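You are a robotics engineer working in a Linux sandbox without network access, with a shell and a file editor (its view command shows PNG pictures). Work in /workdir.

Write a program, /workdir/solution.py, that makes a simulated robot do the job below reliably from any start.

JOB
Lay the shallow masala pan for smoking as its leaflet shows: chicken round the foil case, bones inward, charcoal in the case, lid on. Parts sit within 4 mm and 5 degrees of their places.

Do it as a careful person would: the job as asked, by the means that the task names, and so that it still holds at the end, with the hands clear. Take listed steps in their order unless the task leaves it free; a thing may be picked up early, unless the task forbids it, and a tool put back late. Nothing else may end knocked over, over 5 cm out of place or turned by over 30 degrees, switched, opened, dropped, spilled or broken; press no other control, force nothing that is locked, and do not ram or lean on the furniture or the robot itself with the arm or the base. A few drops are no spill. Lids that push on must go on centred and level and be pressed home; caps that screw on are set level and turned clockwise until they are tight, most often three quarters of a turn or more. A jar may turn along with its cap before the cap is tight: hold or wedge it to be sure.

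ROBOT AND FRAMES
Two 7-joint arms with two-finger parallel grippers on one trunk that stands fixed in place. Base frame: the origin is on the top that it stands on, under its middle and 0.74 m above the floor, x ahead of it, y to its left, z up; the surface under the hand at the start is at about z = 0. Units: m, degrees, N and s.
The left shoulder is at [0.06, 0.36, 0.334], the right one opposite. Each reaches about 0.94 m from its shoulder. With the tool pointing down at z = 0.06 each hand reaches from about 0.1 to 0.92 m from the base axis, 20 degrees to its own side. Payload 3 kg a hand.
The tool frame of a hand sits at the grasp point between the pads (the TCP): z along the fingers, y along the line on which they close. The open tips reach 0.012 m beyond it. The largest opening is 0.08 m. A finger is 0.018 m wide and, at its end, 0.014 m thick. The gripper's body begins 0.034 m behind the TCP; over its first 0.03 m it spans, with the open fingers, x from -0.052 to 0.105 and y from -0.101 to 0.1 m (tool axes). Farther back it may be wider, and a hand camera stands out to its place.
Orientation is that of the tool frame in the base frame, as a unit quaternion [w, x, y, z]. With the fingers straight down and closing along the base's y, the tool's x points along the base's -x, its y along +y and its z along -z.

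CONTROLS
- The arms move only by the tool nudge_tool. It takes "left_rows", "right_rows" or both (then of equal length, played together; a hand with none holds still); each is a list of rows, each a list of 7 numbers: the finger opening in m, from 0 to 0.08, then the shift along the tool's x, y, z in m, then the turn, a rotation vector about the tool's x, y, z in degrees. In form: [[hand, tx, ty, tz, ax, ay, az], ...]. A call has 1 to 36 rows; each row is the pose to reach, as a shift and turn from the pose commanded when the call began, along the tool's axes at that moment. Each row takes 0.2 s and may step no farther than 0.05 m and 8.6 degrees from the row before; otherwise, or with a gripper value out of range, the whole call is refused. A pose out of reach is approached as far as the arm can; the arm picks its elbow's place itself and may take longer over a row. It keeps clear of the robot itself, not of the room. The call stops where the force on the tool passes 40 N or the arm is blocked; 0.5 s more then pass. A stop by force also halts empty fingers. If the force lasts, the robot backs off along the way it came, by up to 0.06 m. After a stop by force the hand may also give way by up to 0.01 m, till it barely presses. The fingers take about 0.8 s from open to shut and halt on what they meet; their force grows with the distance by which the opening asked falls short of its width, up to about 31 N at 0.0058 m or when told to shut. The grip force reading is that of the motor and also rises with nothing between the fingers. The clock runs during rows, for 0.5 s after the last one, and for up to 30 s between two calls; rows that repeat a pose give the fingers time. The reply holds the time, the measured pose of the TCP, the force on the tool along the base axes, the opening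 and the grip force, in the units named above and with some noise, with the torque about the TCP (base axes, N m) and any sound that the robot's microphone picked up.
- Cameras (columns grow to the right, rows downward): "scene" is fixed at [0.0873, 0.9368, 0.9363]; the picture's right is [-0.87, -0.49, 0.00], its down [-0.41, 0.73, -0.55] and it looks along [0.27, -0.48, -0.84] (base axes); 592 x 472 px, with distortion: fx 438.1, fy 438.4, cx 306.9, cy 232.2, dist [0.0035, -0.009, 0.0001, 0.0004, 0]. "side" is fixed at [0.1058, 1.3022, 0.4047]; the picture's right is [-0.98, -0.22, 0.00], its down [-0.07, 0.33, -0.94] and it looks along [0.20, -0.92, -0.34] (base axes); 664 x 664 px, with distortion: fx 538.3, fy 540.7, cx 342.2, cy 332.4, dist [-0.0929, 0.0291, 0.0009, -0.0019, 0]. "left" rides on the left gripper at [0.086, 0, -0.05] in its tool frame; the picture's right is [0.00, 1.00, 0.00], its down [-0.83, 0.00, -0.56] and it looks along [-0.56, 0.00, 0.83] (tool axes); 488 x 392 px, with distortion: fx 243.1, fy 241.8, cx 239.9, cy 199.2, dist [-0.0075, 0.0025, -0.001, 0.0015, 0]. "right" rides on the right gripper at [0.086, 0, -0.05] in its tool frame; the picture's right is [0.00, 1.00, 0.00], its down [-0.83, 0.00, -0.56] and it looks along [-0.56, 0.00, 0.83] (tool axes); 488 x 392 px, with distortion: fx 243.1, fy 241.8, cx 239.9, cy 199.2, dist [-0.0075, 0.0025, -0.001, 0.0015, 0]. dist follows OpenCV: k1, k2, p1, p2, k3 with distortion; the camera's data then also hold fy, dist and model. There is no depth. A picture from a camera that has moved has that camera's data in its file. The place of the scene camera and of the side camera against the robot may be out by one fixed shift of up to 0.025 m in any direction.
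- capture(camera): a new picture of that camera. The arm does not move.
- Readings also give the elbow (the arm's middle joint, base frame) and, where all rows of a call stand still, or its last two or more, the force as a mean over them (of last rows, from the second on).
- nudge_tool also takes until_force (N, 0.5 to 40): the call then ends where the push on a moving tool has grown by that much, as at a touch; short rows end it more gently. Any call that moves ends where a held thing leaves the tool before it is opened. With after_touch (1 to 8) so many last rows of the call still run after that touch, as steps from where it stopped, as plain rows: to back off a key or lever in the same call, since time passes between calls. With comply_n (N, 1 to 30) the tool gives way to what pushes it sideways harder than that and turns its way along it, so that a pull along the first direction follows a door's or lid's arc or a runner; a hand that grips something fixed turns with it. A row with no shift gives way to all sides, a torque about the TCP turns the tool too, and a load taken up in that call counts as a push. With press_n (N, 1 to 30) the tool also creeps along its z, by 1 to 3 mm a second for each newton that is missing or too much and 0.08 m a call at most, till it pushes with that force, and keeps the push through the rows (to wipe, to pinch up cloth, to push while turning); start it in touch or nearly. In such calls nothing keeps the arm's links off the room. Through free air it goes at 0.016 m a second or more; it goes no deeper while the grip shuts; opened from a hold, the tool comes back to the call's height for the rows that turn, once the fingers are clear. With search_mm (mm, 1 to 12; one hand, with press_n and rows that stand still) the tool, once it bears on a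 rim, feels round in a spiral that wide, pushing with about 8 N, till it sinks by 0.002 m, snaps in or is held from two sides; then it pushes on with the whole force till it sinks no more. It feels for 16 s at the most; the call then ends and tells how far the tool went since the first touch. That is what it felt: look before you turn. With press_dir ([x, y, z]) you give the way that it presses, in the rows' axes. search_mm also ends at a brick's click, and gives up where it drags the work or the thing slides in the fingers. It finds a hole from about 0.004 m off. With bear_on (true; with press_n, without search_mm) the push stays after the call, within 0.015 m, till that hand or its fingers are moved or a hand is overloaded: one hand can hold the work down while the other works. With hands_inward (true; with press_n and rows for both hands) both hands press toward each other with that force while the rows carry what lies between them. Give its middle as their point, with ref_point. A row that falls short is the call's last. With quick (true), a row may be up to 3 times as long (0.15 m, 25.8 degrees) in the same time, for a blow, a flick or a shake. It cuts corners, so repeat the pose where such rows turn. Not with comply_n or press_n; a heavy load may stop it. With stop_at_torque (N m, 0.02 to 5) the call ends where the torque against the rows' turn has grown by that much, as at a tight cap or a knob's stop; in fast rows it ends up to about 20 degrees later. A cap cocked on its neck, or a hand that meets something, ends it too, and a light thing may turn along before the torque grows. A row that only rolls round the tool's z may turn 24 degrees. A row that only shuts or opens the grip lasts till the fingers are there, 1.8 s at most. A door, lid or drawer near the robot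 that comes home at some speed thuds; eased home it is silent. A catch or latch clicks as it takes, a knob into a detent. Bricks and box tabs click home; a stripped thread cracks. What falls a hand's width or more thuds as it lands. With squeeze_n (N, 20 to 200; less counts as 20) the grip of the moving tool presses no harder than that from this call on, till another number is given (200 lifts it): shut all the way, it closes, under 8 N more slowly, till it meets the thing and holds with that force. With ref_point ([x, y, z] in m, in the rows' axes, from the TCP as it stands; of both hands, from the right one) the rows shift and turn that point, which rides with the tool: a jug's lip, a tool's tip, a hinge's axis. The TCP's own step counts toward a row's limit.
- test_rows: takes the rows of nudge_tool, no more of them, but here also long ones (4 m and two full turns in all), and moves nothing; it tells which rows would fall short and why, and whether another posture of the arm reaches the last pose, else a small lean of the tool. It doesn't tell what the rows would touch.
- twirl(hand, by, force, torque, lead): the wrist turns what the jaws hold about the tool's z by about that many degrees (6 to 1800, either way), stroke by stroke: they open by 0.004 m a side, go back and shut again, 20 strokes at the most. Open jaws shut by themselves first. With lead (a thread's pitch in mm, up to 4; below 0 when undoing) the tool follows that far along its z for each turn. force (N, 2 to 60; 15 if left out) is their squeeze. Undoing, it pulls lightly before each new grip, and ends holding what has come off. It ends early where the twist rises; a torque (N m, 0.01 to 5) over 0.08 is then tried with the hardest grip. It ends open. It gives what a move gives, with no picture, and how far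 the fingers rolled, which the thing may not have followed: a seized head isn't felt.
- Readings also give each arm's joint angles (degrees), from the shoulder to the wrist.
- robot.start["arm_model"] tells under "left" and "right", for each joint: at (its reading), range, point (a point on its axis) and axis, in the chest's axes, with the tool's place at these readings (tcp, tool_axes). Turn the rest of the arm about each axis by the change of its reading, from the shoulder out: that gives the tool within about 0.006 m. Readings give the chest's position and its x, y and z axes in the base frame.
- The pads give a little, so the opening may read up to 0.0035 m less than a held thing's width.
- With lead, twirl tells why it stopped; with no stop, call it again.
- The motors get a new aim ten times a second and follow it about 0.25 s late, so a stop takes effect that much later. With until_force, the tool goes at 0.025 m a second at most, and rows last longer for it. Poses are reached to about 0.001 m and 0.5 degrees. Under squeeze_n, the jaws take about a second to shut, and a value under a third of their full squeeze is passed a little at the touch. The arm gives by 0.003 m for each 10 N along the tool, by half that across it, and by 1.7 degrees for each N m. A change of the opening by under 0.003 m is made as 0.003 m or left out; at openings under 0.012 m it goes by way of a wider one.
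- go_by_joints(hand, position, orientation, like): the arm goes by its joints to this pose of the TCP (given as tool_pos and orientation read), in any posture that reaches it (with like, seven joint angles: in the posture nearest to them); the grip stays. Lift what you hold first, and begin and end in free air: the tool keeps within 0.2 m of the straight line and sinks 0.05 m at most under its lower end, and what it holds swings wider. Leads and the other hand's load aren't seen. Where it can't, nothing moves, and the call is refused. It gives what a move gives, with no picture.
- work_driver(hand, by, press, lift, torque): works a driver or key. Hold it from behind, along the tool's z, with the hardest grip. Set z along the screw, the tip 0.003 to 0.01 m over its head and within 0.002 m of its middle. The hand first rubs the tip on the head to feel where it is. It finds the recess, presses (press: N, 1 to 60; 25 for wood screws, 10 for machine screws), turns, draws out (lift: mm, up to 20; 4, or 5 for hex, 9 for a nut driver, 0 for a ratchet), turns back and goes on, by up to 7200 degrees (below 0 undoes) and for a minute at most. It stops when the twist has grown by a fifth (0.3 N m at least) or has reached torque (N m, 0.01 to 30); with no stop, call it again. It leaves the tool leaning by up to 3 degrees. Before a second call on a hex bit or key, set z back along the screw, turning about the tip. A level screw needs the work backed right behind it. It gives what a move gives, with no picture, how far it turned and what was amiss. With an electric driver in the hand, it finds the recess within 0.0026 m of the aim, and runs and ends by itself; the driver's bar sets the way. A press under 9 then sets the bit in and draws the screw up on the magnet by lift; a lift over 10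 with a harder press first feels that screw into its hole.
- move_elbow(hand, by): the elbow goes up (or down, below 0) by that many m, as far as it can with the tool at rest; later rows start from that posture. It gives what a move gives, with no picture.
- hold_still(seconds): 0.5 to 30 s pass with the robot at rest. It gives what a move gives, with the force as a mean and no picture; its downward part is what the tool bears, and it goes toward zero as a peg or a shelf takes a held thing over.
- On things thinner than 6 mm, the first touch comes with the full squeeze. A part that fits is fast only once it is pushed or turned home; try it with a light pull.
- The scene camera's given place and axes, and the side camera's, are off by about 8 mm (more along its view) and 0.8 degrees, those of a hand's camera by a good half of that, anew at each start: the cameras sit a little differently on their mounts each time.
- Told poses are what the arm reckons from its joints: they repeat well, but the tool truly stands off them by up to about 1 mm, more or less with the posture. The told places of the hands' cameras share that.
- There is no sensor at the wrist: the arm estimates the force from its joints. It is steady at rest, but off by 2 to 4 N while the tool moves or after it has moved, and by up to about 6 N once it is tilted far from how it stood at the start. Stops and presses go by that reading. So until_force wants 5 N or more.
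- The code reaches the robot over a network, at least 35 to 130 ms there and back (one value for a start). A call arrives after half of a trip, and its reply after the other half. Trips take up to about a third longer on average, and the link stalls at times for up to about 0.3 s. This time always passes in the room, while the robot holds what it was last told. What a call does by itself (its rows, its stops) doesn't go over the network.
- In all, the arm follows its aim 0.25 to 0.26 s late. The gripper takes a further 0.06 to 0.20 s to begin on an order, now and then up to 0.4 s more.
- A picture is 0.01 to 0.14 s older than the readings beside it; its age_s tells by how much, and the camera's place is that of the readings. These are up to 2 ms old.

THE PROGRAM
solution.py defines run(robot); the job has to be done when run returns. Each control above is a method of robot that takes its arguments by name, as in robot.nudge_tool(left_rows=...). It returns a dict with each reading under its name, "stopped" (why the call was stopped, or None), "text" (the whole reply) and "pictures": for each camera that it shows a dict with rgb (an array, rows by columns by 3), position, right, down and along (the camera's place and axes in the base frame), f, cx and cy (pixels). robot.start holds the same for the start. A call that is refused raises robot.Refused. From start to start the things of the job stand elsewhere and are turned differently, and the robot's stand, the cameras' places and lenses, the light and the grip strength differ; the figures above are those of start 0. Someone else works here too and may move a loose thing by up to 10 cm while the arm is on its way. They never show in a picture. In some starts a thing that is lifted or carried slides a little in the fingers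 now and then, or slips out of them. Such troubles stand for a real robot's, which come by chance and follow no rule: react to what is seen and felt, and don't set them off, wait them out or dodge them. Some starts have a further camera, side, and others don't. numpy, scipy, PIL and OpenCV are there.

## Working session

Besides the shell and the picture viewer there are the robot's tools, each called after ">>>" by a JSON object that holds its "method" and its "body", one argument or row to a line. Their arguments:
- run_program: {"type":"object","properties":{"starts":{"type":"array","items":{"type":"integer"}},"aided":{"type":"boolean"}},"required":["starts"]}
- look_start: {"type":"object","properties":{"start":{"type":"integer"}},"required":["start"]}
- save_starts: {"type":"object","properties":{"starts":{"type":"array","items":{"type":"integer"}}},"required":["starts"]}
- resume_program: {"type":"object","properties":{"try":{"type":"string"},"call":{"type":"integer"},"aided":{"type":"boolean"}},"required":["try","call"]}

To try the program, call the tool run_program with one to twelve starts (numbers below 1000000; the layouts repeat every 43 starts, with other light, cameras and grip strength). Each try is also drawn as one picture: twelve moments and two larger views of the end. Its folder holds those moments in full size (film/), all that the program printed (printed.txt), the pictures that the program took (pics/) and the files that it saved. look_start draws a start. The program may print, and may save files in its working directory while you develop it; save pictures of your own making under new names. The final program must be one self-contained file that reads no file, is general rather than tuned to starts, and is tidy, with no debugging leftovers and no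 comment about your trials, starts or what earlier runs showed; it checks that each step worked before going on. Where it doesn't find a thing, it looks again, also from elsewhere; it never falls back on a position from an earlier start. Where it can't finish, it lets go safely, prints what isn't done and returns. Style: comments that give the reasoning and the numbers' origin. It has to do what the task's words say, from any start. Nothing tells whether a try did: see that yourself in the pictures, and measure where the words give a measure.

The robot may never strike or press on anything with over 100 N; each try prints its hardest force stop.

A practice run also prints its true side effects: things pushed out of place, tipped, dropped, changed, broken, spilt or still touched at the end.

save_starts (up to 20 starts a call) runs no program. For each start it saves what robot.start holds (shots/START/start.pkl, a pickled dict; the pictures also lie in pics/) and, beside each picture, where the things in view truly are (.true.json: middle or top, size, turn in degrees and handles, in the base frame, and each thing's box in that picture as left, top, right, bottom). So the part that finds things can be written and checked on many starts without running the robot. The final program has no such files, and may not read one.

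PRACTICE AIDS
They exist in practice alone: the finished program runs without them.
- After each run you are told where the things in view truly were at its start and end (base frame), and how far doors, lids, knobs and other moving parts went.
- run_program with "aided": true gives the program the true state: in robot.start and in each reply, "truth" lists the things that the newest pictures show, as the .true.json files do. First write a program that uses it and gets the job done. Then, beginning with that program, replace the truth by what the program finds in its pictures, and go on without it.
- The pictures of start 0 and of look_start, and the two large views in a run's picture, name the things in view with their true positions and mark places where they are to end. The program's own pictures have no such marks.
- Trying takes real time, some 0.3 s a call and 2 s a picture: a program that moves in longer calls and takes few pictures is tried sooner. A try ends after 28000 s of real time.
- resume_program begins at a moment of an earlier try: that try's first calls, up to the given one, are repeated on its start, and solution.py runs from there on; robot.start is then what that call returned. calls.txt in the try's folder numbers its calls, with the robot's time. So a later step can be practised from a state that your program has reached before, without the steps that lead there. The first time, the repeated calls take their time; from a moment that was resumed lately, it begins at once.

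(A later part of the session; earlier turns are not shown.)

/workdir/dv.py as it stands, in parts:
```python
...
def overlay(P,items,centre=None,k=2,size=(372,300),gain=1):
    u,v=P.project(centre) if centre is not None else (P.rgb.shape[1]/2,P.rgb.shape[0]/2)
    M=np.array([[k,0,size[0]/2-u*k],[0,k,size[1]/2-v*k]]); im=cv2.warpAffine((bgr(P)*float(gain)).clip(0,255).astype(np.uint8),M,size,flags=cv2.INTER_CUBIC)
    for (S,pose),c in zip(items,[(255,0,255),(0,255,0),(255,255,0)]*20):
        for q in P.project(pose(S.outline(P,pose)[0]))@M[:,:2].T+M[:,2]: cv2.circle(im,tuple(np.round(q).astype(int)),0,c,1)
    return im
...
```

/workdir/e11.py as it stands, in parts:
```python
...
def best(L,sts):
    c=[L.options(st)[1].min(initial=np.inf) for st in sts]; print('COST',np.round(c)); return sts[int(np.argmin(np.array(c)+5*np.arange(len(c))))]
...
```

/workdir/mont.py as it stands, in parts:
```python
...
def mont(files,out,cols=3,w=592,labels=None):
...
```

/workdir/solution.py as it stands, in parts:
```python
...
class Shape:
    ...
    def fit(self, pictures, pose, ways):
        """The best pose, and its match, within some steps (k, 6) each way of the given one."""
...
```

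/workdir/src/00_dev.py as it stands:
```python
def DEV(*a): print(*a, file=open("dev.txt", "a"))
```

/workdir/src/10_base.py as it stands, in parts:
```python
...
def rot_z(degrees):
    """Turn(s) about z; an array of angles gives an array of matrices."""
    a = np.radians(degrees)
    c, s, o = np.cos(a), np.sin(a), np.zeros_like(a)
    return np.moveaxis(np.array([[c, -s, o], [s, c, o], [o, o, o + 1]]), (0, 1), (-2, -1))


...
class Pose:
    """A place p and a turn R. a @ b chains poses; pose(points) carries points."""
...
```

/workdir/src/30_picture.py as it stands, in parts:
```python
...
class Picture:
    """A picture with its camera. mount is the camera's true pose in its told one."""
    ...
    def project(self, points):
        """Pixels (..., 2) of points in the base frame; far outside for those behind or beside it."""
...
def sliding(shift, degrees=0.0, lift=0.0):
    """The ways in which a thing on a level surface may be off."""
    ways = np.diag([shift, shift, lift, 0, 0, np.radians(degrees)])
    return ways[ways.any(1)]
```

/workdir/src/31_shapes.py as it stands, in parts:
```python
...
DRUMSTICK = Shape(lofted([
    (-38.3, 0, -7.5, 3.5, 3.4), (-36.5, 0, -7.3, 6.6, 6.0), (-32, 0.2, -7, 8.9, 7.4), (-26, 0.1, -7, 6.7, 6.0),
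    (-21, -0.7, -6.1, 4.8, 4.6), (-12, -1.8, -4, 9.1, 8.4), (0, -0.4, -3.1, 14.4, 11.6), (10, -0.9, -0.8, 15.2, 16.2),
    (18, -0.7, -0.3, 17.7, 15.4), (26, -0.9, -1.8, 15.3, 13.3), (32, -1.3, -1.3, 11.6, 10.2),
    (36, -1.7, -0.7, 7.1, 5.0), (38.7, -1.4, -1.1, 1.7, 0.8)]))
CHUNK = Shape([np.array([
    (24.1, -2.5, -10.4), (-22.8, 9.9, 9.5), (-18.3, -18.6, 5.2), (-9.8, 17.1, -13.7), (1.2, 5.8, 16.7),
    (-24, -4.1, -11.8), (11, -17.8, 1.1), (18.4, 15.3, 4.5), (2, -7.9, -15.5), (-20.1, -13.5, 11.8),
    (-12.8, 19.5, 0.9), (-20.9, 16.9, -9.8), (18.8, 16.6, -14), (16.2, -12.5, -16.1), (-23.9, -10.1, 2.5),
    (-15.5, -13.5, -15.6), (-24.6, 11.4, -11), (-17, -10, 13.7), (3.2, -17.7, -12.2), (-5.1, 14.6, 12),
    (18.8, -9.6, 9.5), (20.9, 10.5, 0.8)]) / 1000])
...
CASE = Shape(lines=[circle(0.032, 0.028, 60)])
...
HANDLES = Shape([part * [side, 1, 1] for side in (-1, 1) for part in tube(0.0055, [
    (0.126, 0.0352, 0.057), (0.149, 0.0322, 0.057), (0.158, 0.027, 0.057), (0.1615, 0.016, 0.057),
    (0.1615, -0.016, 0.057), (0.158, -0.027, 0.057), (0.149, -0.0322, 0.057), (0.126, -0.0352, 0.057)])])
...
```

```bash
cd /workdir; cat src/dev_help.py; cat dv.py; cat c9.py; cat e12.py
```

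```text
np.set_printoptions(suppress=True,linewidth=220)
def tr(rep,name,near=None):
    T=[t for t in rep['truth'] if name in t['name']]
    if near is not None: T.sort(key=lambda t:np.linalg.norm(np.array(t['centre'][:2])-near[:2]))
    return T[0] if T else None
def tpose(t): return flat(*t['centre'],t['yaw'])
def park(room):
    R=room.arms['right']; R.travel([Pose([0.20,-0.70,0.42],pointing_down(90))])
import pickle
LOG=[]
def snap(robot,L,tag,name=None,near=None):
    r=robot.capture(camera='left')
    LOG.append((tag,dict({k:v for k,v in L.reply.items()},**r)))
    if name:
        t=tr(r,name,near if near is not None else L.pose.p)
        if t:
            rel=Pose(L.pose.p,rot_z(L.pose.yaw)).inv()(t['centre'])
            print('SNAP',tag,t['centre'],t['yaw'],t['tilt'],t['foot_top_z'],'rel',(rel*1000).round(1),round((t['yaw']-L.pose.yaw+180)%360-180,1),'w',L.width)
    return r
def run(robot):
    try: work(robot)
    finally: pickle.dump(LOG,open('log.pkl','wb'))
def view_pose(t,az,el,d):
    R=pointing_down(az,el-56); cam=np.array(t)+rot_z(az)@[d*np.cos(np.radians(el)),0,d*np.sin(np.radians(el))]
    return Pose(cam-R@CAMERA_AT,R)
def setup(robot):
    room=Room(robot); S=robot.start
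    lf=tr(S,'smoking'); p=tr(S,'masala')
    room.leaflet=flat(*lf['centre'][:2],0,lf['yaw']+90)@flat(-0.0965,0,0) if lf else flat(0.53,p['centre'][1]+0.19,0)
    park(room)
    return room,room.arms['left'],S
import glob,pickle,json,sys
for f in ['src/00_dev.py','src/10_base.py','src/20_motion.py']+sorted(glob.glob('src/[3-7]*.py'))+['src/dev_help.py']: exec(compile(open(f).read(),f,'exec'))
from mont import mont
def log(run): return pickle.load(open(glob.glob(f'runs/{run}_*/log.pkl')[0],'rb'))
def toolpose(r):
    w,x,y,z=r['left_orientation']; return Pose(r['left_tool_pos'],Rotation.from_quat([x,y,z,w]).as_matrix())
def pic(r,mount=Pose()):
    # fingers ride with the told camera
    return Picture(r['pictures']['left'],mount,hand_in_view(toolpose(r),r['left_grip_width']))
def mstr(m): return (m.p*1000).round(1),Rotation.from_matrix(m.R).as_rotvec(degrees=True).round(2)
def bgr(P): return P.rgb.clip(0,255).astype(np.uint8)[...,::-1].copy()
def overlay(P,items,centre=None,k=2,size=(372,300),gain=1):
    u,v=P.project(centre) if centre is not None else (P.rgb.shape[1]/2,P.rgb.shape[0]/2)
    M=np.array([[k,0,size[0]/2-u*k],[0,k,size[1]/2-v*k]]); im=cv2.warpAffine((bgr(P)*float(gain)).clip(0,255).astype(np.uint8),M,size,flags=cv2.INTER_CUBIC)
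    for (S,pose),c in zip(items,[(255,0,255),(0,255,0),(255,255,0)]*20):
        for q in P.project(pose(S.outline(P,pose)[0]))@M[:,:2].T+M[:,2]: cv2.circle(im,tuple(np.round(q).astype(int)),0,c,1)
    return im
_M={}
def mount_of(run):
    if run in _M: return _M[run]
    Ls=log(run); t=[tr(r,'masala') for _,r in Ls if tr(r,'masala')][0]; c=np.array(t['centre'][:2])
    Ps=[pic(r) for tag,r in Ls if any(k in tag for k in ('overview','calib','pan ',' set',' over')) and np.linalg.norm(np.array(r['left_tool_pos'][:2])-c)<0.3 and tr(r,'masala')]
    Ps=[P for P in Ps if P.sees(circle(0.12,0.075,50)+np.r_[c,0]).mean()>0.4]
    _M[run]=calibrate(Ps,c)[0]; return _M[run]
def err(T,F): return np.r_[(T.inv()(F.p)*1000),(F.yaw-T.yaw+180)%360-180]
def edge_targets(P,S,pose,reach=2.5):
    pts,d=S.outline(P,pose)
    if not len(pts): return pts,d,d
    a=np.arctan2(d[:,1],d[:,0])/2; n=np.c_[np.cos(a),np.sin(a)]; px=P.project(pose(pts)); o=np.arange(-reach,reach+.01,0.125)
    v=(sample(P.edges,px[:,None]+o[:,None]*n[:,None])*d[:,None]).sum(-1); v=ndimage.gaussian_filter1d(v,3,axis=1); k=v.argmax(1)
    ok=(v.max(1)>0.6)&(k>0)&(k<len(o)-1)
    return pts[ok],n[ok],(px+o[k][:,None]*n)[ok]
def logs(run): return {int(f.split('start')[1].split('/')[0]):dict(pickle.load(open(f,'rb'))) for f in sorted(glob.glob(f'runs/{run}_*/log.pkl'))}
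def DEV(*a): pass
from dv import *
import time
G=logs('026'); np.set_printoptions(precision=3); MO={n:Pose(*v) for n,v in pickle.load(open('mounts026.pkl','rb')).items()}
def rot_x(d): return rot_vec([np.radians(d),0,0])
CASE2=Shape(lines=[circle(0.032,0.028,60),circle(0.0205,0.003,60)])
LY=Pose([0,0,0.0116],rot_x(92))
def second(R):
    return next((m for m,p in R[1:] if p.gap(R[0][1])[1]>25),0)
for n,m in MO.items():
    D=G[n]; P=pic(D['overview'],m); T=dict(truth=[t for r in D.values() for t in r['truth']]); o=f'{n} '; t0=time.time()
    lf=[p for s,p in leaflets(P) if s>1]; cover=P.mask([p(LEAFLET.lines[0]) for p in lf]); pan=np.array(tr(T,'masala')['centre']); lid=np.array(tr(T,'lid')['centre'])
    def free(p): return P.at(cover,p[None])[0]<0.5 and np.hypot(*(p-pan)[:2])>0.14 and np.hypot(*(p-lid)[:2])>0.135
    for S in (CASE,CASE2):
        R=[r for r in rings(S,P) if free(r[1].p)]; t=tr(T,'case')
        d=[np.linalg.norm(p.p[:2]-t['centre'][:2]) for _,p in R]; k=int(np.argmin(d)); j=1 if k==0 else 0
        o+=f'| case rank {k} d {d[k]*1000:.0f} m {R[k][0]:.2f} other {R[j][0]:.2f} {R[j][1].p[:2]} '
        Q=pic(D['case'],m); s,p=S.fit([Q],R[k][1],sliding(0.012)); o+=f'near {s:.2f} {((p.p-t["centre"])*1000)[:2].round(1)}'
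    print(o)
    t=tr(T,'charcoal'); B=[b for b in blobs(P,np.float32(P.shade<0.55),0.012,0.007,0.024) if free(b)]
    o='    coal blobs '+str([(b[:2]-t['centre'][:2]).round(3).tolist() for b in B]); 
    for tags in (['coal a'],['coal b'],['coal a','coal b']):
        R=turned(CHARCOAL,[pic(D[k],m) for k in tags],np.r_[np.array(t['centre'][:2])+0.003,0],[LY]); o+=f' {R[0][0]:.2f}/{second(R):.2f} {err(tpose(t),R[0][1])[[0,1,3]].round(1)}'
    print(o)
    B=[b for b in blobs(P,np.float32(P.orange>0.42),0.02,0.009,0.03) if free(b)]; ts=list({tuple(t['centre']):t for t in T['truth'] if 'marinated' in t['name']}.values())
    near=[min(np.linalg.norm(b[:2]-t['centre'][:2]) for t in ts)<0.03 for b in B]; print('    overview blobs',sum(near),[b[:2].round(2).tolist() for b,k in zip(B,near) if not k])
    P=pic(D['tray'],m); cover=P.mask([p(LEAFLET.lines[0]) for p in lf]); o='    '
    for b in [b for b in blobs(P,np.float32(P.orange>0.42),0.02,0.009,0.03) if free(b)]:
        t=min(ts,key=lambda t:np.linalg.norm(b[:2]-t['centre'][:2])); b[2]=0.004
        A=turned(DRUMSTICK,[P],b,[Pose([0,0,0.0155])],(0.016,0,0)); C=turned(CHUNK,[P],b,[Pose([0,0,0.0158])])
        if 'drum' not in t['name']: A,C=C,A
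        o+=f"{t['name'][10]} {A[0][0]:.2f}/{second(A):.2f}/{C[0][0]:.2f} {err(tpose(t),A[0][1])[3]:.0f} | "
    print(o,round(time.time()-t0))
def look(robot,L,tag,t,d,azs,el):
    V=[view_pose(t,az,el,d) for az in azs]; c=[L.effort([v])+3*i for i,v in enumerate(V)]
    for i in np.argsort(c)[:2]:
        try: L.travel([V[i]]); snap(robot,L,tag); print('VIEW',tag,azs[i],np.round(c)); return
        except Failed as e: print('SKIP',tag,e)
def work(robot):
    room=Room(robot); S=robot.start; L=room.arms['left']; park(room); L.set_grip(0.08)
    R=pointing_down(180,22); L.travel([Pose(np.array([0.40,0.30,0.62])-R@CAMERA_AT,R)]); r=snap(robot,L,'overview')
    p=np.array(tr(r,'masala')['centre'])
    if abs(p[1]-0.46)>0.1: L.travel([Pose(np.array([0.40,p[1]-0.16,0.62])-R@CAMERA_AT,R)]); r=snap(robot,L,'overview2')
    S=dict(truth=r['truth']+S['truth']); lf=tr(S,'smoking')
    room.leaflet=flat(*lf['centre'][:2],0,lf['yaw']+90)@flat(-0.0965,0,0) if lf else flat(0.53,p[1]+0.19,0)
    for az,el in ((180,60),(90,65),(-90,65)): look(robot,L,f'calib {az}',[*(p+rot_z(az)@[-0.03,0,0])[:2],0.075],0.25,[az,az+25,az-25],el)
    mid=np.mean([t['centre'] for t in S['truth'] if 'marinated' in t['name']],0)
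    look(robot,L,'tray',mid,0.33,[180,135,225,90,270,0],80)
    c=tr(S,'charcoal')['centre']
    look(robot,L,'coal a',c,0.19,[180,135,225,90,270,0],80)
    look(robot,L,'coal b',c,0.24,[180,225,135,90,270,0],50)
    look(robot,L,'case far',tr(S,'case')['centre'],0.33,[180,135,225,90,270,0],80)
    look(robot,L,'case',tr(S,'case')['centre'],0.19,[180,135,225,90,270,0],80)
    look(robot,L,'lid',tr(S,'lid')['centre'],0.27,[180,135,225,90,270,0],80)
```

```bash
cd /workdir; cat e7.py; echo ------; cat e8.py; echo ------; cat e11.py; echo; cat mont.py show.py a3.py; ls runs | tail -30; ls v | head -80
```

```text
def rot_x(d): return rot_vec([np.radians(d),0,0])
def best(L,sts):
    c=[L.options(st)[1].min(initial=np.inf) for st in sts]; print('COST',np.round(c)); return sts[int(np.argmin(np.array(c)+5*np.arange(len(c))))]
def pick(robot,L,g,w,tag,name,**k):
    L.set_grip(w); L.travel([g.at_height(0.12),g]); snap(robot,L,f'{tag} hover',name); L.move(g.at_height(g.p[2]+0.04)); snap(robot,L,f'{tag} low',name)
    L.move(g,step=0.008); L.set_grip(0,squeeze_n=k.get('sq',20)); snap(robot,L,f'{tag} shut',name); L.move(g.at_height(0.13))
def put(robot,L,st,tag,name,near,play=0.008):
    g=st[-1]; L.travel(st); snap(robot,L,f'{tag} over',name); L.move(*st[1:-1],g.shifted([0,0,0.02])); snap(robot,L,f'{tag} near',name)
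    L.move(g,step=0.003); print('FORCE',L.reply['left_ft_force'],((L.pose.p-g.p)*1000).round(1)); L.set_grip(L.width+play); L.load=np.zeros((0,4))
    L.move(g.shifted([0,0,0.035]),step=0.01); snap(robot,L,f'{tag} off',name,near); L.move(*st[-2::-1]); return snap(robot,L,f'{tag} set',name,near)
def work(robot):
    room,L,S=setup(robot)
    p=tr(S,'masala'); pan=flat(*p['centre'][:2],0,(p['yaw']+90)%180-90)
    L.set_grip(0.08)
    R=pointing_down(180,22); L.travel([Pose(np.array([0.40,0.30,0.62])-R@CAMERA_AT,R)]); snap(robot,L,'overview')
    for az,el in ((180,60),(90,65),(-90,65),(0,80)):
        try: L.travel([view_pose([*(pan.p+rot_z(az)@[-0.03,0,0])[:2],0.075],az,el,0.25)]); snap(robot,L,f'calib {az}')
        except Failed as e: print('SKIP',e)
    c=np.array(tr(S,'case')['centre'])
    pick(robot,L,best(L,[[g.at_height(0.12),g] for g in [Pose([c[0],c[1],0.024],pointing_down(y)) for y in (180,150,210,120,240,90,270)]])[1],0.08,'case','case')
    g=Pose([*pan.p[:2],0.032],pointing_down(180)); put(robot,L,[g.at_height(0.13),g],'case','case',pan.p,0.012)
    drums=sorted([t for t in S['truth'] if 'drum' in t['name']],key=lambda t:t['centre'][0])
    chunks=sorted([t for t in S['truth'] if 'thigh' in t['name']],key=lambda t:t['centre'][0])
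    mid=np.mean([t['centre'] for t in drums+chunks],0)
    jobs=list(zip(drums,(10,130,250,50,170,290),[0.075]*6))+list(zip(chunks,(90,210,330),[0.083]*3))
    for i,(t,a,r) in enumerate(jobs):
        name='drum' if i<6 else 'thigh'; lean=35 if i<6 else 42
        grip=Pose([0.002 if i<6 else -0.002,0,0.002],pointing_down(0,lean)); P=tpose(t)
        if name=='thigh':
            g=P@Pose([0,0,0.004],pointing_down(90)); pick(robot,L,g,0.064,f'{i}pre',name); g2=g.shifted(P.R@[0,0.08,0.0003])
            P=tpose(tr(put(robot,L,[g2.at_height(0.12),g2],f'{i}pre',name,g2.p),name,g2.p))
        pick(robot,L,P@grip,0.044 if i<6 else 0.052,i,name)
        goal=pan@Pose(rot_z(a)@[r,0,P.p[2]+0.0043],rot_z(a)); g=goal@grip; L.load=np.array([[*(grip.inv()([x,0,0])),0.017] for x in (-0.025,0,0.022)])
        st=best(L,[[g.at_height(0.12).shifted(-s*goal.R[:,0]),g.at_height(0.07).shifted(-0.002*goal.R[:,0]),g] for s in (0.005,0.05)])
        t=tr(put(robot,L,st,i,name,goal.p,0.008 if i<6 else 0.006),name,goal.p); print('RESULT',i,a,(goal.inv()(t['centre'])*1000).round(1),round((t['yaw']-goal.yaw+180)%360-180,1),t['tilt'])
    for az in (180,90,-90):
        try: L.travel([view_pose([*(pan.p+rot_z(az)@[-0.03,0,0])[:2],0.02],az,80,0.24)]); snap(robot,L,f'pan {az}')
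        except Failed as e: print('SKIP',e)
    c=tr(S,'charcoal'); M=flat(*c['centre'][:2],0.012,c['yaw']-90)
    G=min([Pose([0,0,0.005],pointing_down(y,l)) for y in (0,180) for l in (0,15,-15)],key=lambda G:L.options([(M@G).at_height(0.12),M@G])[1].min(initial=np.inf))
    pick(robot,L,M@G,0.045,'coal0','charcoal')
    G2=Pose([0.010,0,0.006],pointing_down(180,52)); UP=Pose([0,0,0.0045],rot_y(-92))
    cands=[flat(mid[0],mid[1],0.016,y) for y in range(0,360,45)]
    cs=[L.options([(W@G2).at_height(0.13),W@G2])[1].min(initial=np.inf) for W in cands]; print('COSTS',np.round(cs)); W=cands[int(np.argmin(cs))]
    g=W@G; c=tr(put(robot,L,[g.at_height(0.12),g],'coal0','charcoal',W.p),'charcoal'); M=flat(*c['centre'],c['yaw']-90)
    pick(robot,L,M@G2,0.04,'coal1','charcoal')
    st=best(L,[[(W@UP@G2).at_height(0.14),W@UP@G2] for W in cands])
    c=tr(put(robot,L,st,'coal1','charcoal',W.p),'charcoal'); print(c); B=tpose(c)
    for az in (180,90,0,-90):
        for el in (80,40):
            g=view_pose(B.p,az,el,0.125)
            try: L.travel([g.at_height(0.13),g]); L.move(g); snap(robot,L,f'stand {az} {el}','charcoal'); L.move(g.at_height(0.13))
            except Failed as e: print('SKIP',e)
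    G3=Pose([0,0,0.0165+0.012-0.007],pointing_down(180)); pick(robot,L,B@G3,0.04,'coal2','charcoal')
    g=pan@Pose([0,0,0.009+0.0168])@G3; print(tr(put(robot,L,[g.at_height(0.13),g],'coal2','charcoal',pan.p,0.005),'charcoal'))
    c=tr(S,'lid')['centre']; g=Pose([c[0],c[1],0.05],pointing_down(180)); pick(robot,L,g,0.06,'lid','lid',sq=200)
    L.move(g.at_height(0.16)); g=Pose([*pan.p[:2],0.16],pointing_down(180)); L.move(g); snap(robot,L,'lid over','lid'); L.move(g.at_height(0.132)); snap(robot,L,'lid near','lid')
    L.move(g.at_height(0.105),step=0.001,until_force=9); print('LID',L.pose.p,L.reply['left_ft_force']); L.set_grip(0.06); snap(robot,L,'lid open','lid'); L.move(g.at_height(0.2)); snap(robot,L,'lid set','lid')
------
def rot_x(d): return rot_vec([np.radians(d),0,0])
def best(L,sts):
    c=[L.options(st)[1].min(initial=np.inf) for st in sts]; print('COST',np.round(c)); return sts[int(np.argmin(np.array(c)+5*np.arange(len(c))))]
def pick(robot,L,g,w,tag,name,**k):
    L.set_grip(w); L.travel([g.at_height(0.12),g]); snap(robot,L,f'{tag} hover',name); L.move(g.at_height(g.p[2]+0.04)); snap(robot,L,f'{tag} low',name)
    L.move(g,step=0.008); L.set_grip(0,squeeze_n=k.get('sq',20)); snap(robot,L,f'{tag} shut',name); L.move(g.at_height(0.13))
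def put(robot,L,st,tag,name,near,play=0.008):
    g=st[-1]; L.travel(st); snap(robot,L,f'{tag} over',name); L.move(*st[1:-1],g.shifted([0,0,0.02])); snap(robot,L,f'{tag} near',name)
    L.move(g,step=0.003); print('FORCE',L.reply['left_ft_force'],((L.pose.p-g.p)*1000).round(1)); L.set_grip(L.width+play); L.load=np.zeros((0,4))
    L.move(g.shifted([0,0,0.035]),step=0.01); snap(robot,L,f'{tag} off',name,near); L.move(*st[-2::-1]); return snap(robot,L,f'{tag} set',name,near)
def work(robot):
    S=robot.start; print(S.keys())
    if 'arm_model' not in S: S['arm_model']=pickle.load(open('/workdir/shots/11/start.pkl','rb'))['arm_model']
    room=Room(robot); L=room.arms['left']; room.leaflet=flat(0.532,0.65,0); pan=flat(0.300,0.464,0,-1); mid=[0.355,0.731]
    M=flat(0.659,0.229,0.012,151-90)
    Gs=[Pose([0,0,0.005],pointing_down(y,l)) for y in (0,180,90,270) for l in (0,15,-15)]
    cs=[L.effort([(M@G).at_height(0.12),M@G]) for G in Gs]; print('COSTS',np.round(cs)); G=Gs[int(np.argmin(cs))]
    pick(robot,L,M@G,0.05,'coal0','charcoal')
    G2=Pose([0.010,0,0.006],pointing_down(180,52)); UP=Pose([0,0,0.0045],rot_y(-92))
    cands=[flat(mid[0],mid[1],0.016,y) for y in range(0,360,45)]
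    cs=[L.effort([(W@G2).at_height(0.13),W@G2])+L.effort([(W@G).at_height(0.13),W@G]) for W in cands]; print('COSTS',np.round(cs)); W=cands[int(np.argmin(cs))]
    g=W@G; c=tr(put(robot,L,[g.at_height(0.12),g],'coal0','charcoal',W.p),'charcoal'); M=flat(*c['centre'],c['yaw']-90)
    pick(robot,L,M@G2,0.04,'coal1','charcoal')
    st=best(L,[[(W@UP@G2).at_height(0.14),W@UP@G2] for W in cands])
    c=tr(put(robot,L,st,'coal1','charcoal',W.p),'charcoal'); print(c); B=tpose(c)
    for az in (180,90,0,-90):
        for el in (80,40):
            g=view_pose(B.p,az,el,0.125)
            try: L.travel([g.at_height(0.13),g]); L.move(g); snap(robot,L,f'stand {az} {el}','charcoal'); L.move(g.at_height(0.13))
            except Failed as e: print('SKIP',e)
    G3=Pose([0,0,0.0165+0.012-0.007],pointing_down(180)); pick(robot,L,B@G3,0.04,'coal2','charcoal')
    g=pan@Pose([0,0,0.009+0.0168])@G3; print(tr(put(robot,L,[g.at_height(0.13),g],'coal2','charcoal',pan.p,0.005),'charcoal'))
    c=[0.249,0.154]; g=Pose([c[0],c[1],0.05],pointing_down(180)); g=best(L,[[g.at_height(0.13),g] for g in [Pose([c[0],c[1],0.05],pointing_down(y)) for y in (180,135,90,45,0)]])[1]; pick(robot,L,g,0.06,'lid','lid',sq=200)
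    L.move(g.at_height(0.17)); print(robot.hold_still(seconds=1)['left_ft_force']); L.load=np.array([[*p,0.02] for p in circle(0.105,0.03,16)])
    g=best(L,[[g.at_height(0.17),g] for g in [Pose([*pan.p[:2],0.12],pointing_down(y)) for y in (180,135,90,45,0,225)]]); L.travel(g); g=g[1]; snap(robot,L,'lid over','lid'); L.move(g.at_height(0.135)); snap(robot,L,'lid near','lid')
    L.move(g.at_height(0.105),step=0.001,until_force=12); print('LID',L.pose.p,L.reply['left_ft_force']); L.set_grip(0.06); snap(robot,L,'lid open','lid'); L.move(g.at_height(0.2)); snap(robot,L,'lid set','lid')
------
def rot_x(d): return rot_vec([np.radians(d),0,0])
def best(L,sts):
    c=[L.options(st)[1].min(initial=np.inf) for st in sts]; print('COST',np.round(c)); return sts[int(np.argmin(np.array(c)+5*np.arange(len(c))))]
def pick(robot,L,g,w,tag,name,**k):
    L.set_grip(w); L.travel([g.at_height(0.12),g]); snap(robot,L,f'{tag} hover',name); L.move(g.at_height(g.p[2]+0.04)); snap(robot,L,f'{tag} low',name)
    L.move(g,step=0.008); L.set_grip(0,squeeze_n=k.get('sq',20)); snap(robot,L,f'{tag} shut',name); L.move(g.at_height(0.13))
def put(robot,L,st,tag,name,near,play=0.008):
    g=st[-1]; L.travel(st); snap(robot,L,f'{tag} over',name); L.move(*st[1:-1],g.shifted([0,0,0.02])); snap(robot,L,f'{tag} near',name)
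    L.move(g,step=0.003); print('FORCE',L.reply['left_ft_force'],((L.pose.p-g.p)*1000).round(1)); L.set_grip(L.width+play); L.load=np.zeros((0,4))
    L.move(g.shifted([0,0,0.035]),step=0.01); snap(robot,L,f'{tag} off',name,near); L.move(*st[-2::-1]); return snap(robot,L,f'{tag} set',name,near)
def work(robot):
    room,L,S=setup(robot); rng=np.random.default_rng(1)
    p=tr(S,'masala'); pan=flat(*p['centre'][:2],0,(p['yaw']+90)%180-90)
    c=np.array(tr(S,'case')['centre'])
    pick(robot,L,best(L,[[g.at_height(0.12),g] for g in [Pose([c[0],c[1],0.024],pointing_down(y)) for y in (180,150,210,120,240,90,270)]])[1],0.08,'case','case')
    g=Pose([*pan.p[:2],0.032],pointing_down(180)); put(robot,L,[g.at_height(0.13),g],'case','case',pan.p,0.012)
    c=tr(S,'charcoal'); M=flat(*c['centre'],c['yaw']-90)
    G2=Pose([0.011,0,0.0065],pointing_down(180,54)); UP=Pose([0,0,0.0053],rot_y(-94))
    pick(robot,L,M@G2,0.04,'coal1','charcoal')
    W=flat(0.54,0.2,0.012,0); g0=W@UP@G2
    b=tr(put(robot,L,[g0.at_height(0.14),g0],'coal1','charcoal',W.p),'charcoal'); print('STAND',b)
    def body(t): return flat(*t['centre'],t['yaw'])
    TIP=np.array([0.75,-0.66,0]); AX=np.cross([0,0,1],TIP)
    G3=Pose([0,-0.002,0.0235],pointing_down(90))
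    if L.effort([(body(b)@G3).at_height(0.12),body(b)@G3])>100: G3=Pose([0,-0.002,0.0235],pointing_down(270))
    pick(robot,L,body(b)@G3,0.037,'coal2','charcoal')
    first=True
    for k,(push,step) in enumerate([(p,s) for s in (0.0005,0.001,0.003) for p in (0.005,0.0035,0.007,0.002,0.001)]):
        goal=pan@Pose([0,0,0.028]); g=goal@G3
        if b['tilt']<3: g=goal@Pose(R=rot_vec(AX*np.radians(4)))@G3
        if first: L.travel([g.at_height(0.13),g]); snap(robot,L,'coal2 over'); L.move(g.shifted([0,0,0.012])); first=False
        else: L.move(g.shifted([0,0,0.012]))
        a=tr(snap(robot,L,f'near {k}'),'charcoal')
        g=g.shifted(goal.p+[0,0,0.012]-a['centre']+0.002*(goal.R@TIP))
        L.move(g,step=0.002); f=L.reply['left_ft_force']; w=L.width
        L.set_grip(L.width+0.009); g=(goal@G3).shifted([0,0,0.0005]); L.move(g); c1=tr(snap(robot,L,f'open {k}'),'charcoal')
        far=g.shifted(-(push+0.002)*(goal.R@TIP)); L.move(far,step=0.001); c2=tr(snap(robot,L,f'pushed {k}'),'charcoal')
        L.move(g,step=step)
        L.move(g.shifted([0,0,0.035]),step=0.01)
        if k%5==0: robot.hold_still(seconds=20)
        r=snap(robot,L,f'rest {k}'); b=tr(r,'charcoal')
        print('TEST',push,step,'held',a['centre'],a['tilt'],a['yaw'],f[2],'open',c1['centre'],c1['tilt'],'pushed',c2['centre'],c2['tilt'],'rest',b['centre'],b['tilt'],b['yaw'],'case',tr(r,'case')['centre'][:2])
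        if b['tilt']>15: return
        g=body(b)@G3; L.move(g,step=0.01); L.set_grip(0,squeeze_n=20); L.move(g.shifted([0,0,0.012]),step=0.004)

import sys,cv2,numpy as np
def mont(files,out,cols=3,w=592,labels=None):
    ims=[]
    for i,f in enumerate(files):
        im=cv2.imread(f) if isinstance(f,str) else f
        if im is None: im=np.zeros((100,100,3),np.uint8)
        im=cv2.resize(im,(w,int(im.shape[0]*w/im.shape[1])),interpolation=cv2.INTER_AREA if w<im.shape[1] else cv2.INTER_CUBIC)
        lab=labels[i] if labels else (f if isinstance(f,str) else '')
        cv2.putText(im,str(lab)[-38:],(3,14),0,0.45,(0,255,0),1)
        ims.append(im)
    h=max(i.shape[0] for i in ims)
    ims=[np.pad(i,((0,h-i.shape[0]),(0,0),(0,0))) for i in ims]
    while len(ims)%cols: ims.append(np.zeros_like(ims[0]))
    cv2.imwrite(out,np.vstack([np.hstack(ims[i:i+cols]) for i in range(0,len(ims),cols)]))
if __name__=='__main__':
    mont(sys.argv[4:],sys.argv[1],int(sys.argv[2]),int(sys.argv[3]))
from dv import *
D=dict(log(sys.argv[1])); tags=sys.argv[2:]
def im(t): return cv2.cvtColor(np.asarray(D[t]['pictures']['left']['rgb'],np.uint8),cv2.COLOR_RGB2BGR)
mont([im(t) for t in tags],'v/a.png',3,488,tags)
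from dv import *
from fake import Fake
from truth import things
import sys
def world(n,j4=None):
    rb=Fake(n); room=Room(rb); L=room.arms['left']; S=dict(truth=things(n))
    p=tr(S,'masala'); pan=flat(*p['centre'][:2],0,(p['yaw']+90)%180-90)
    room.leaflet=flat(0.53,pan.p[1]+0.19,0)
    room.arms['right'].reply=dict(rb.start); room.arms['right'].reply['right_joint angles']=[-90,-10,0,120,0,60,0]
    if j4: L.limits[3,1]=j4
    return room,L,S,pan
if __name__=='__main__':
  for n in (1,11,15,17,19,33,34,29,32,4):
   for j4 in (174,168):
    room,L,S,pan=world(n,j4); o=[]
    for i,(a,r) in enumerate(zip((10,130,250,50,170,290,90,210,330),[0.075]*6+[0.083]*3)):
        cs=[]
        for lean in (35,38,42):
            grip=Pose([0.077-r,0,0.002],pointing_down(0,lean))
            goal=pan@Pose(rot_z(a)@[r,0,0.0235],rot_z(a)); g=goal@grip; L.load=np.array([[*(grip.inv()([x,0,0])),0.017] for x in (-0.025,0,0.022)])
            cs.append(min(L.options([g.at_height(0.12).shifted(-s*goal.R[:,0]),g.at_height(0.07).shifted(-0.002*goal.R[:,0]),g])[1].min(initial=999) for s in (0.005,0.05)))
        o.append('/'.join('%3d'%c for c in cs))
    print('%2d'%n,j4,' | '.join(o))
006_start1
007_start1
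008_start1
009_start1
010_start1
011_start1
012_start1
013_start33
014_start34
015_start36
016_start34
017_start34
018_start34
019_start34
020_start11
021_start11
022_start34
023_start34
024_start34
025_start21
026_start172
026_start176
026_start179
026_start187
026_start189
026_start201
026_start204
026_start205
026_start208
026_start212
a.png
b.png
leaf_006003.png
leaf_006008.png
leaf_006010.png
leaf_006013.png
leaf_006015.png
leaf_006017.png
leaf_006022.png
```

View /workdir/start0/pics/000_scene.png

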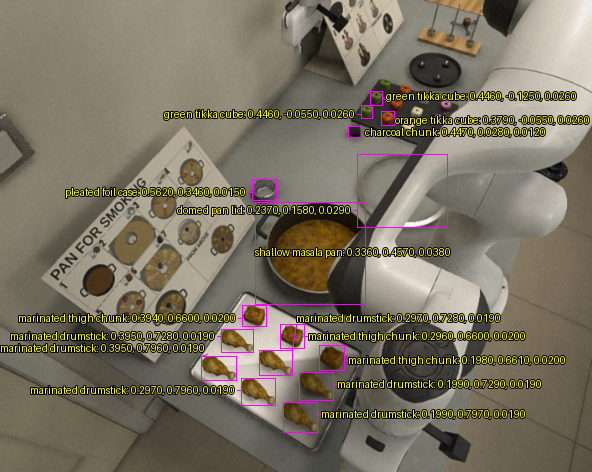

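View /workdir/v/leaf_006013.png

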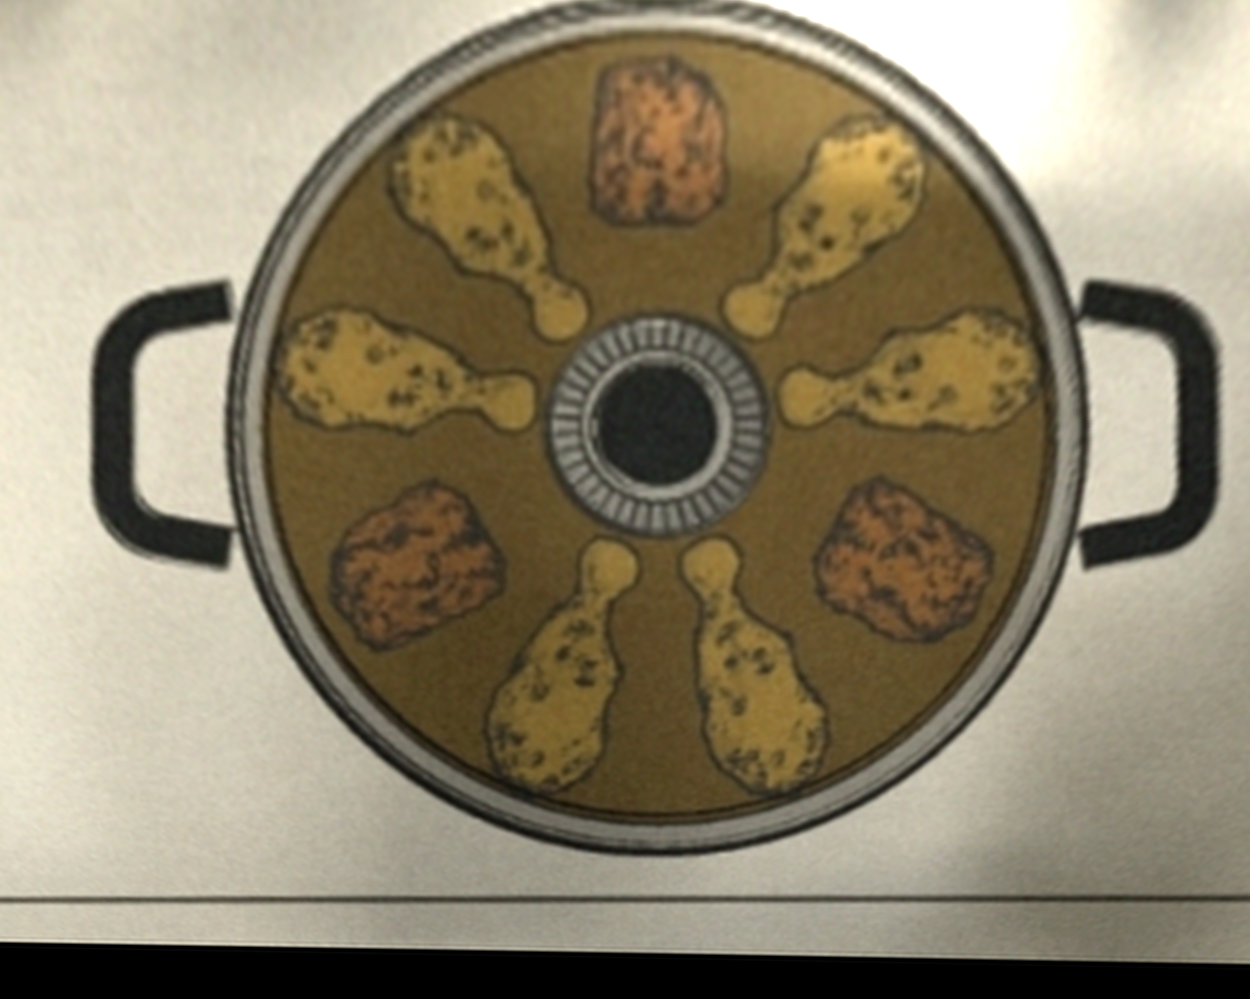

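```bash
cd /workdir; cat rect.py; python3 -c "
import cv2,glob
for f in sorted(glob.glob('v/leaf*')): print(f,cv2.imread(f).shape)"; ls -la start0 start0/pics; ls runs/020_start11 | head; cat truth.py fake.py
```

```text
from lib import *
from scipy.optimize import least_squares
import glob
# leaflet plane by matching rectified views of the same panel
def plane(par):
    d,t,yaw=par
    R=rz(yaw); n=R@np.array([np.cos(np.radians(t)),0,-np.sin(np.radians(t))]); right=R@np.array([0,-1.,0]); dn=R@np.array([-np.sin(np.radians(t)),0,-np.cos(np.radians(t))])
    O=np.array([0.53+d,0.653,0])-right*0.21-dn*0.3
    return O,right,dn
def rect(c,par,u0,v0,w,h,res):
    O,r,d=plane(par); u,v=np.meshgrid(u0+(np.arange(int(w/res))-int(w/res)/2)*res,v0+(np.arange(int(h/res))-int(h/res)/2)*res)
    uv=c.proj(O+u[...,None]*r+v[...,None]*d).astype(np.float32)
    return cv2.remap(c.rgb,uv[...,0],uv[...,1],cv2.INTER_LANCZOS4)
if __name__=='__main__':
    fs=sorted(glob.glob('runs/005_start1/pics/*left.png'))[1:]+sorted(glob.glob('runs/006_start1/pics/*left.png'))[1:10]
    cams=[loadcam(f) for f in fs]
    sift=cv2.SIFT_create(contrastThreshold=0.02); par0=[0,27.8,1]
    res=0.0004; F=[]
    O,r,d=plane(par0)
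    for c in cams:
        im=rect(c,par0,0.21,0.15,0.42,0.30,res)
        m=np.full(c.rgb.shape[:2],255,np.uint8); m[262:,:165]=0; m[262:,320:]=0
        c2=Cam(dict(position=c.p,right=c.R[0],down=c.R[1],along=c.R[2],f=c.K[0,0],fy=c.K[1,1],cx=c.K[0,2],cy=c.K[1,2],dist=c.d,rgb=m))
        mm=cv2.erode((rect(c2,par0,0.21,0.15,0.42,0.30,res)>250).astype(np.uint8),np.ones((15,15)))
        k,de=sift.detectAndCompute(cv2.cvtColor(im,cv2.COLOR_RGB2GRAY),mm)
        p=np.array([x.pt for x in k])*res
        F.append((p,de,c.proj(O+p[:,:1]*r+p[:,1:]*d)))
    M=[]
    for i in range(len(cams)):
        for j in range(i):
            for a,b in cv2.BFMatcher().knnMatch(F[i][1],F[j][1],k=2):
                if a.distance<0.6*b.distance and np.linalg.norm(F[i][0][a.queryIdx]-F[j][0][a.trainIdx])<0.01: M.append((i,j,*F[i][2][a.queryIdx],*F[j][2][a.trainIdx]))
    M=np.array(M); print(len(M))
    I=M[:,0].astype(int); J=M[:,1].astype(int)
    def loc(idx,uv): return np.array([cams[i].R@cams[i].ray(p) for i,p in zip(idx,uv)])
    A=loc(I,M[:,2:4]); B=loc(J,M[:,4:6]); Rs=np.array([c.R for c in cams]); Ps=np.array([c.p for c in cams])
    def f(x):
        O,r,d=plane(x[:3]); n=np.cross(r,d); Q=Rot.from_rotvec(x[3:6],degrees=True).as_matrix(); out=[]
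        for idx,L in ((I,A),(J,B)):
            ray=np.einsum('nij,ni->nj',Rs[idx],L@Q.T); p=Ps[idx]+np.einsum('nij,i->nj',Rs[idx],x[6:9])
            X=p+ray*(((O-p)@n)/(ray@n))[:,None]; out.append(np.c_[X@r,X@d])
        return np.r_[((out[0]-out[1])*1000).ravel(),x[6:9]*200,x[6]*1e6]
    s=least_squares(f,par0+[0]*6,loss='soft_l1',f_scale=0.3,x_scale=[.001,1,1,1,1,1,.001,.001,.001]); print(s.x.round(4),np.median(abs(s.fun)))
    np.save('leaf1.npy',s.x)
    Q=Rot.from_rotvec(s.x[3:6],degrees=True).as_matrix()
    for c in cams: c.p=c.p+c.R.T@s.x[6:9]; c.R=Q.T@c.R
    names=[f[5:8]+f[-12:-9] for f in fs]; C=dict(zip(names,cams))
    for nm,u,v in (('006013',0.31,0.255),('006015',0.31,0.255),('006017',0.11,0.25),('006003',0.16,0.165),('006022',0.16,0.165),('006008',0.26,0.08),('006010',0.36,0.08)):
        im=rect(C[nm],s.x[:3],u,v,0.10,0.08,0.00008); cv2.imwrite(f'v/leaf_{nm}.png',np.clip(im[...,::-1]*(230/np.percentile(im,95)),0,255).astype(np.uint8))
v/leaf_006003.png (999, 1250, 3)
v/leaf_006008.png (999, 1250, 3)
v/leaf_006010.png (999, 1250, 3)
v/leaf_006013.png (999, 1250, 3)
v/leaf_006015.png (999, 1250, 3)
v/leaf_006017.png (999, 1250, 3)
v/leaf_006022.png (999, 1250, 3)
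start0:
total 12
drwxr-xr-x 3 agent agent 4096 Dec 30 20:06 .
drwxr-xr-x 9 agent agent 4096 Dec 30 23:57 ..
drwxr-xr-x 2 agent agent 4096 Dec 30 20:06 pics

start0/pics:
total 1452
drwxr-xr-x 2 agent agent   4096 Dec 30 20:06 .
drwxr-xr-x 3 agent agent   4096 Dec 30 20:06 ..
-rw-r--r-- 1 agent agent    268 Jan  1  1970 000_left.json
-rw-r--r-- 1 agent agent 270929 Jan  1  1970 000_left.png
-rw-r--r-- 1 agent agent    270 Jan  1  1970 000_right.json
-rw-r--r-- 1 agent agent 173564 Jan  1  1970 000_right.png
-rw-r--r-- 1 agent agent    276 Jan  1  1970 000_scene.json
-rw-r--r-- 1 agent agent 434930 Jan  1  1970 000_scene.png
-rw-r--r-- 1 agent agent    278 Jan  1  1970 000_side.json
-rw-r--r-- 1 agent agent 570175 Jan  1  1970 000_side.png
calls.txt
film
film.png
log.pkl
pics
printed.txt
solution.py
import pickle,json,glob,sys
import numpy as np
def things(s):
    T={}
    for f in glob.glob(f'shots/{s}/pics/*.true.json'):
        for t in json.load(open(f))['things']: T[(t['name'],tuple(t['centre']))]=t
    return [T[k] for k in sorted(T)]
if __name__=='__main__':
  for s in list(range(46))+[86,87]:
    T=things(s); d=pickle.load(open(f'shots/{s}/start.pkl','rb'))
    o=f'{s:2d} '
    for n in ['pan','lid','case','charcoal','leaflet']:
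        t=[t for t in T if (t['name'].endswith(n) or t['name'].startswith(n))]
        o+=f' {n}:'+(f"{t[0]['centre'][0]:.3f},{t[0]['centre'][1]:.3f},{t[0]['yaw']:4.0f}" if t else '------')
    c=[t for t in T if 'marin' in t['name']]
    m=np.mean([t['centre'] for t in c],0)
    o+=f" tray {m[0]:.3f},{m[1]:.3f},{np.mean([t['yaw'] for t in c]):3.0f} n{len(c)} R{d['right_tool_pos'][:2]} {len(d['pictures'])}"
    print(o)
  print({(t['name'],tuple(t['size'])) for s in range(43) for t in things(s)})
import pickle,json,glob,numpy as np
class Fake:
    class Refused(Exception): pass
    def __init__(s,n): s.start=pickle.load(open(f'shots/{n}/start.pkl','rb'))
```

```bash
cd /workdir; cat > d1.py <<'EOF'
from dv import *
ims=[]
for name in ('006013','006015'):
  im=cv2.imread(f'v/leaf_{name}.png')[...,::-1]; im=cv2.resize(im,None,fx=0.4,fy=0.4,interpolation=cv2.INTER_AREA)
  for H in (0.7,1.0,20):
    def mk(sc,c):
        return Picture(dict(rgb=im,position=[0,0,H],right=[1,0,0],down=[0,-1,0],along=[0,0,-1],f=(H-0.02)/sc,cx=c[0],cy=c[1]))
    c=np.array([658,425.])*0.4
    P=mk(0.00074,c); best=max((CASE.fit([mk(sc,c)],Pose([0,0,0.008]),sliding(0.008))+(sc,) for sc in np.arange(0.00068,0.00078,0.000005)),key=lambda x:x[0])
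    c=mk(best[2],c).project(best[1].p)
    out=[]
    for sc in np.arange(0.00069,0.00078,0.00001):
        P=mk(sc,c); F=[DRUMSTICK.fit([P],Pose(rot_z(a)@[0.075,0,0.0235],rot_z(a)),sliding(0.006,6)) for a in (10,50,130,170,250,290)]
        out.append((np.mean([f[0] for f in F]),sc,F))
    hs=max((HANDLES.fit([mk(sc,c)],Pose(),sliding(0.003,2))+(sc,) for sc in np.arange(0.00068,0.00079,0.000005)),key=lambda x:x[0])
    m,sc,F=max(out,key=lambda x:x[0]); P=mk(sc,c)
    print(name,H,'case sc',round(best[2]*1e6),'handle sc',round(hs[2]*1e6),round(hs[1].yaw,1),'drum sc',round(sc*1e6),round(m,2))
    print('  drums',[(round(np.hypot(*f[1].p[:2])*1000,1),round(np.degrees(np.arctan2(f[1].p[1],f[1].p[0])),1),round(f[1].yaw,1)) for f in F])
    C=[[CHUNK.fit([P],Pose(rot_z(a)@[0.083,0,0.0238],rot_z(a+k)),sliding(0.006,12)) for a in (90,210,330)] for k in (0,180)]
    for Ck in C: print('  chunks',[(round(f[0],2),round(np.hypot(*f[1].p[:2])*1000,1),round(np.degrees(np.arctan2(f[1].p[1],f[1].p[0])),1),round(f[1].yaw,1)) for f in Ck])
    if H==1.0 and name=='006013':
        for Ck in C: ims.append(overlay(P,[(DRUMSTICK,f[1]) for f in F]+[(CHUNK,f[1]) for f in Ck]+[(CASE,Pose([0,0,0.008])),(HANDLES,hs[1])],np.zeros(3),2,(760,700)))
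mont(ims,'v/a.png',2,760,['',''])
EOF
python3 d1.py | sed 's/np.float64//g'
```

```text
006013 0.7 case sc 775 handle sc 785 -0.2 drum sc 740 0.72
  drums [((76.5), (10.4), 9.8), ((75.9), (50.4), 50.3), ((75.5), (130.6), 130.2), ((75.4), (170.9), 170.2), ((75.9), (-109.0), -109.2), ((76.1), (-69.1), -69.4)]
  chunks [(0.68, (82.0), (89.8), 79.8), (0.63, (82.5), (-149.6), -158.2), (0.61, (84.5), (-31.9), -29.9)]
  chunks [(0.59, (84.1), (91.0), -97.2), (0.55, (81.8), (-149.5), 31.2), (0.62, (83.6), (-29.2), 147.2)]
006013 1.0 case sc 770 handle sc 770 -0.1 drum sc 740 0.71
  drums [((76.6), (10.4), 9.3), ((75.8), (50.3), 50.0), ((75.4), (130.6), 130.4), ((75.5), (170.9), 170.4), ((75.9), (-109.0), -109.2), ((76.2), (-69.1), -69.5)]
  chunks [(0.69, (82.0), (89.8), 80.9), (0.63, (82.6), (-149.6), -157.5), (0.64, (82.5), (-29.8), -40.2)]
  chunks [(0.56, (80.9), (89.6), -97.5), (0.55, (82.3), (-149.4), 29.7), (0.59, (83.7), (-29.2), 147.2)]
006013 20 case sc 760 handle sc 740 -0.0 drum sc 700 0.67
  drums [((74.1), (10.8), 10.3), ((73.8), (50.7), 50.5), ((72.0), (129.0), 130.2), ((73.1), (171.2), 170.4), ((73.4), (-110.6), -110.5), ((73.7), (-68.8), -69.9)]
  chunks [(0.73, (79.3), (90.2), 89.3), (0.77, (79.9), (-151.0), -152.8), (0.77, (80.6), (-29.5), -30.6)]
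  chunks [(0.65, (79.0), (90.3), -95.2), (0.58, (79.2), (-149.2), 25.4), (0.58, (79.7), (-29.3), 146.7)]
006015 0.7 case sc 775 handle sc 785 -0.2 drum sc 740 0.75
  drums [((76.2), (10.5), 10.5), ((76.0), (50.4), 49.9), ((75.1), (131.0), 131.1), ((75.4), (170.9), 170.9), ((75.8), (-109.1), -109.2), ((76.0), (-69.3), -69.2)]
  chunks [(0.65, (82.3), (90.1), 82.3), (0.62, (82.8), (-150.1), -151.7), (0.68, (83.3), (-29.8), -38.6)]
  chunks [(0.59, (83.4), (90.8), -91.6), (0.61, (83.2), (-148.7), 26.0), (0.64, (83.5), (-29.4), 149.3)]
006015 1.0 case sc 765 handle sc 770 -0.1 drum sc 740 0.74
  drums [((76.2), (10.5), 10.2), ((76.0), (50.4), 49.9), ((75.2), (130.9), 130.9), ((75.5), (171.0), 170.7), ((75.9), (-109.1), -109.2), ((76.1), (-69.2), -69.1)]
  chunks [(0.68, (82.1), (90.1), 81.1), (0.64, (82.8), (-150.1), -151.3), (0.68, (82.6), (-29.9), -39.5)]
  chunks [(0.55, (83.1), (90.8), -90.4), (0.59, (82.6), (-149.4), 30.1), (0.62, (82.6), (-29.5), 150.4)]
006015 20 case sc 755 handle sc 740 -0.0 drum sc 740 0.71
  drums [((76.1), (10.7), 11.3), ((75.9), (50.4), 50.4), ((75.1), (131.0), 130.9), ((75.7), (170.9), 170.9), ((76.1), (-109.0), -108.8), ((76.3), (-69.1), -68.6)]
  chunks [(0.58, (86.3), (89.0), 87.0), (0.67, (82.9), (-150.1), -151.0), (0.67, (82.5), (-29.9), -39.3)]
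  chunks [(0.54, (80.8), (89.6), -99.4), (0.59, (82.3), (-149.4), 29.5), (0.61, (82.7), (-29.5), 148.8)]
```

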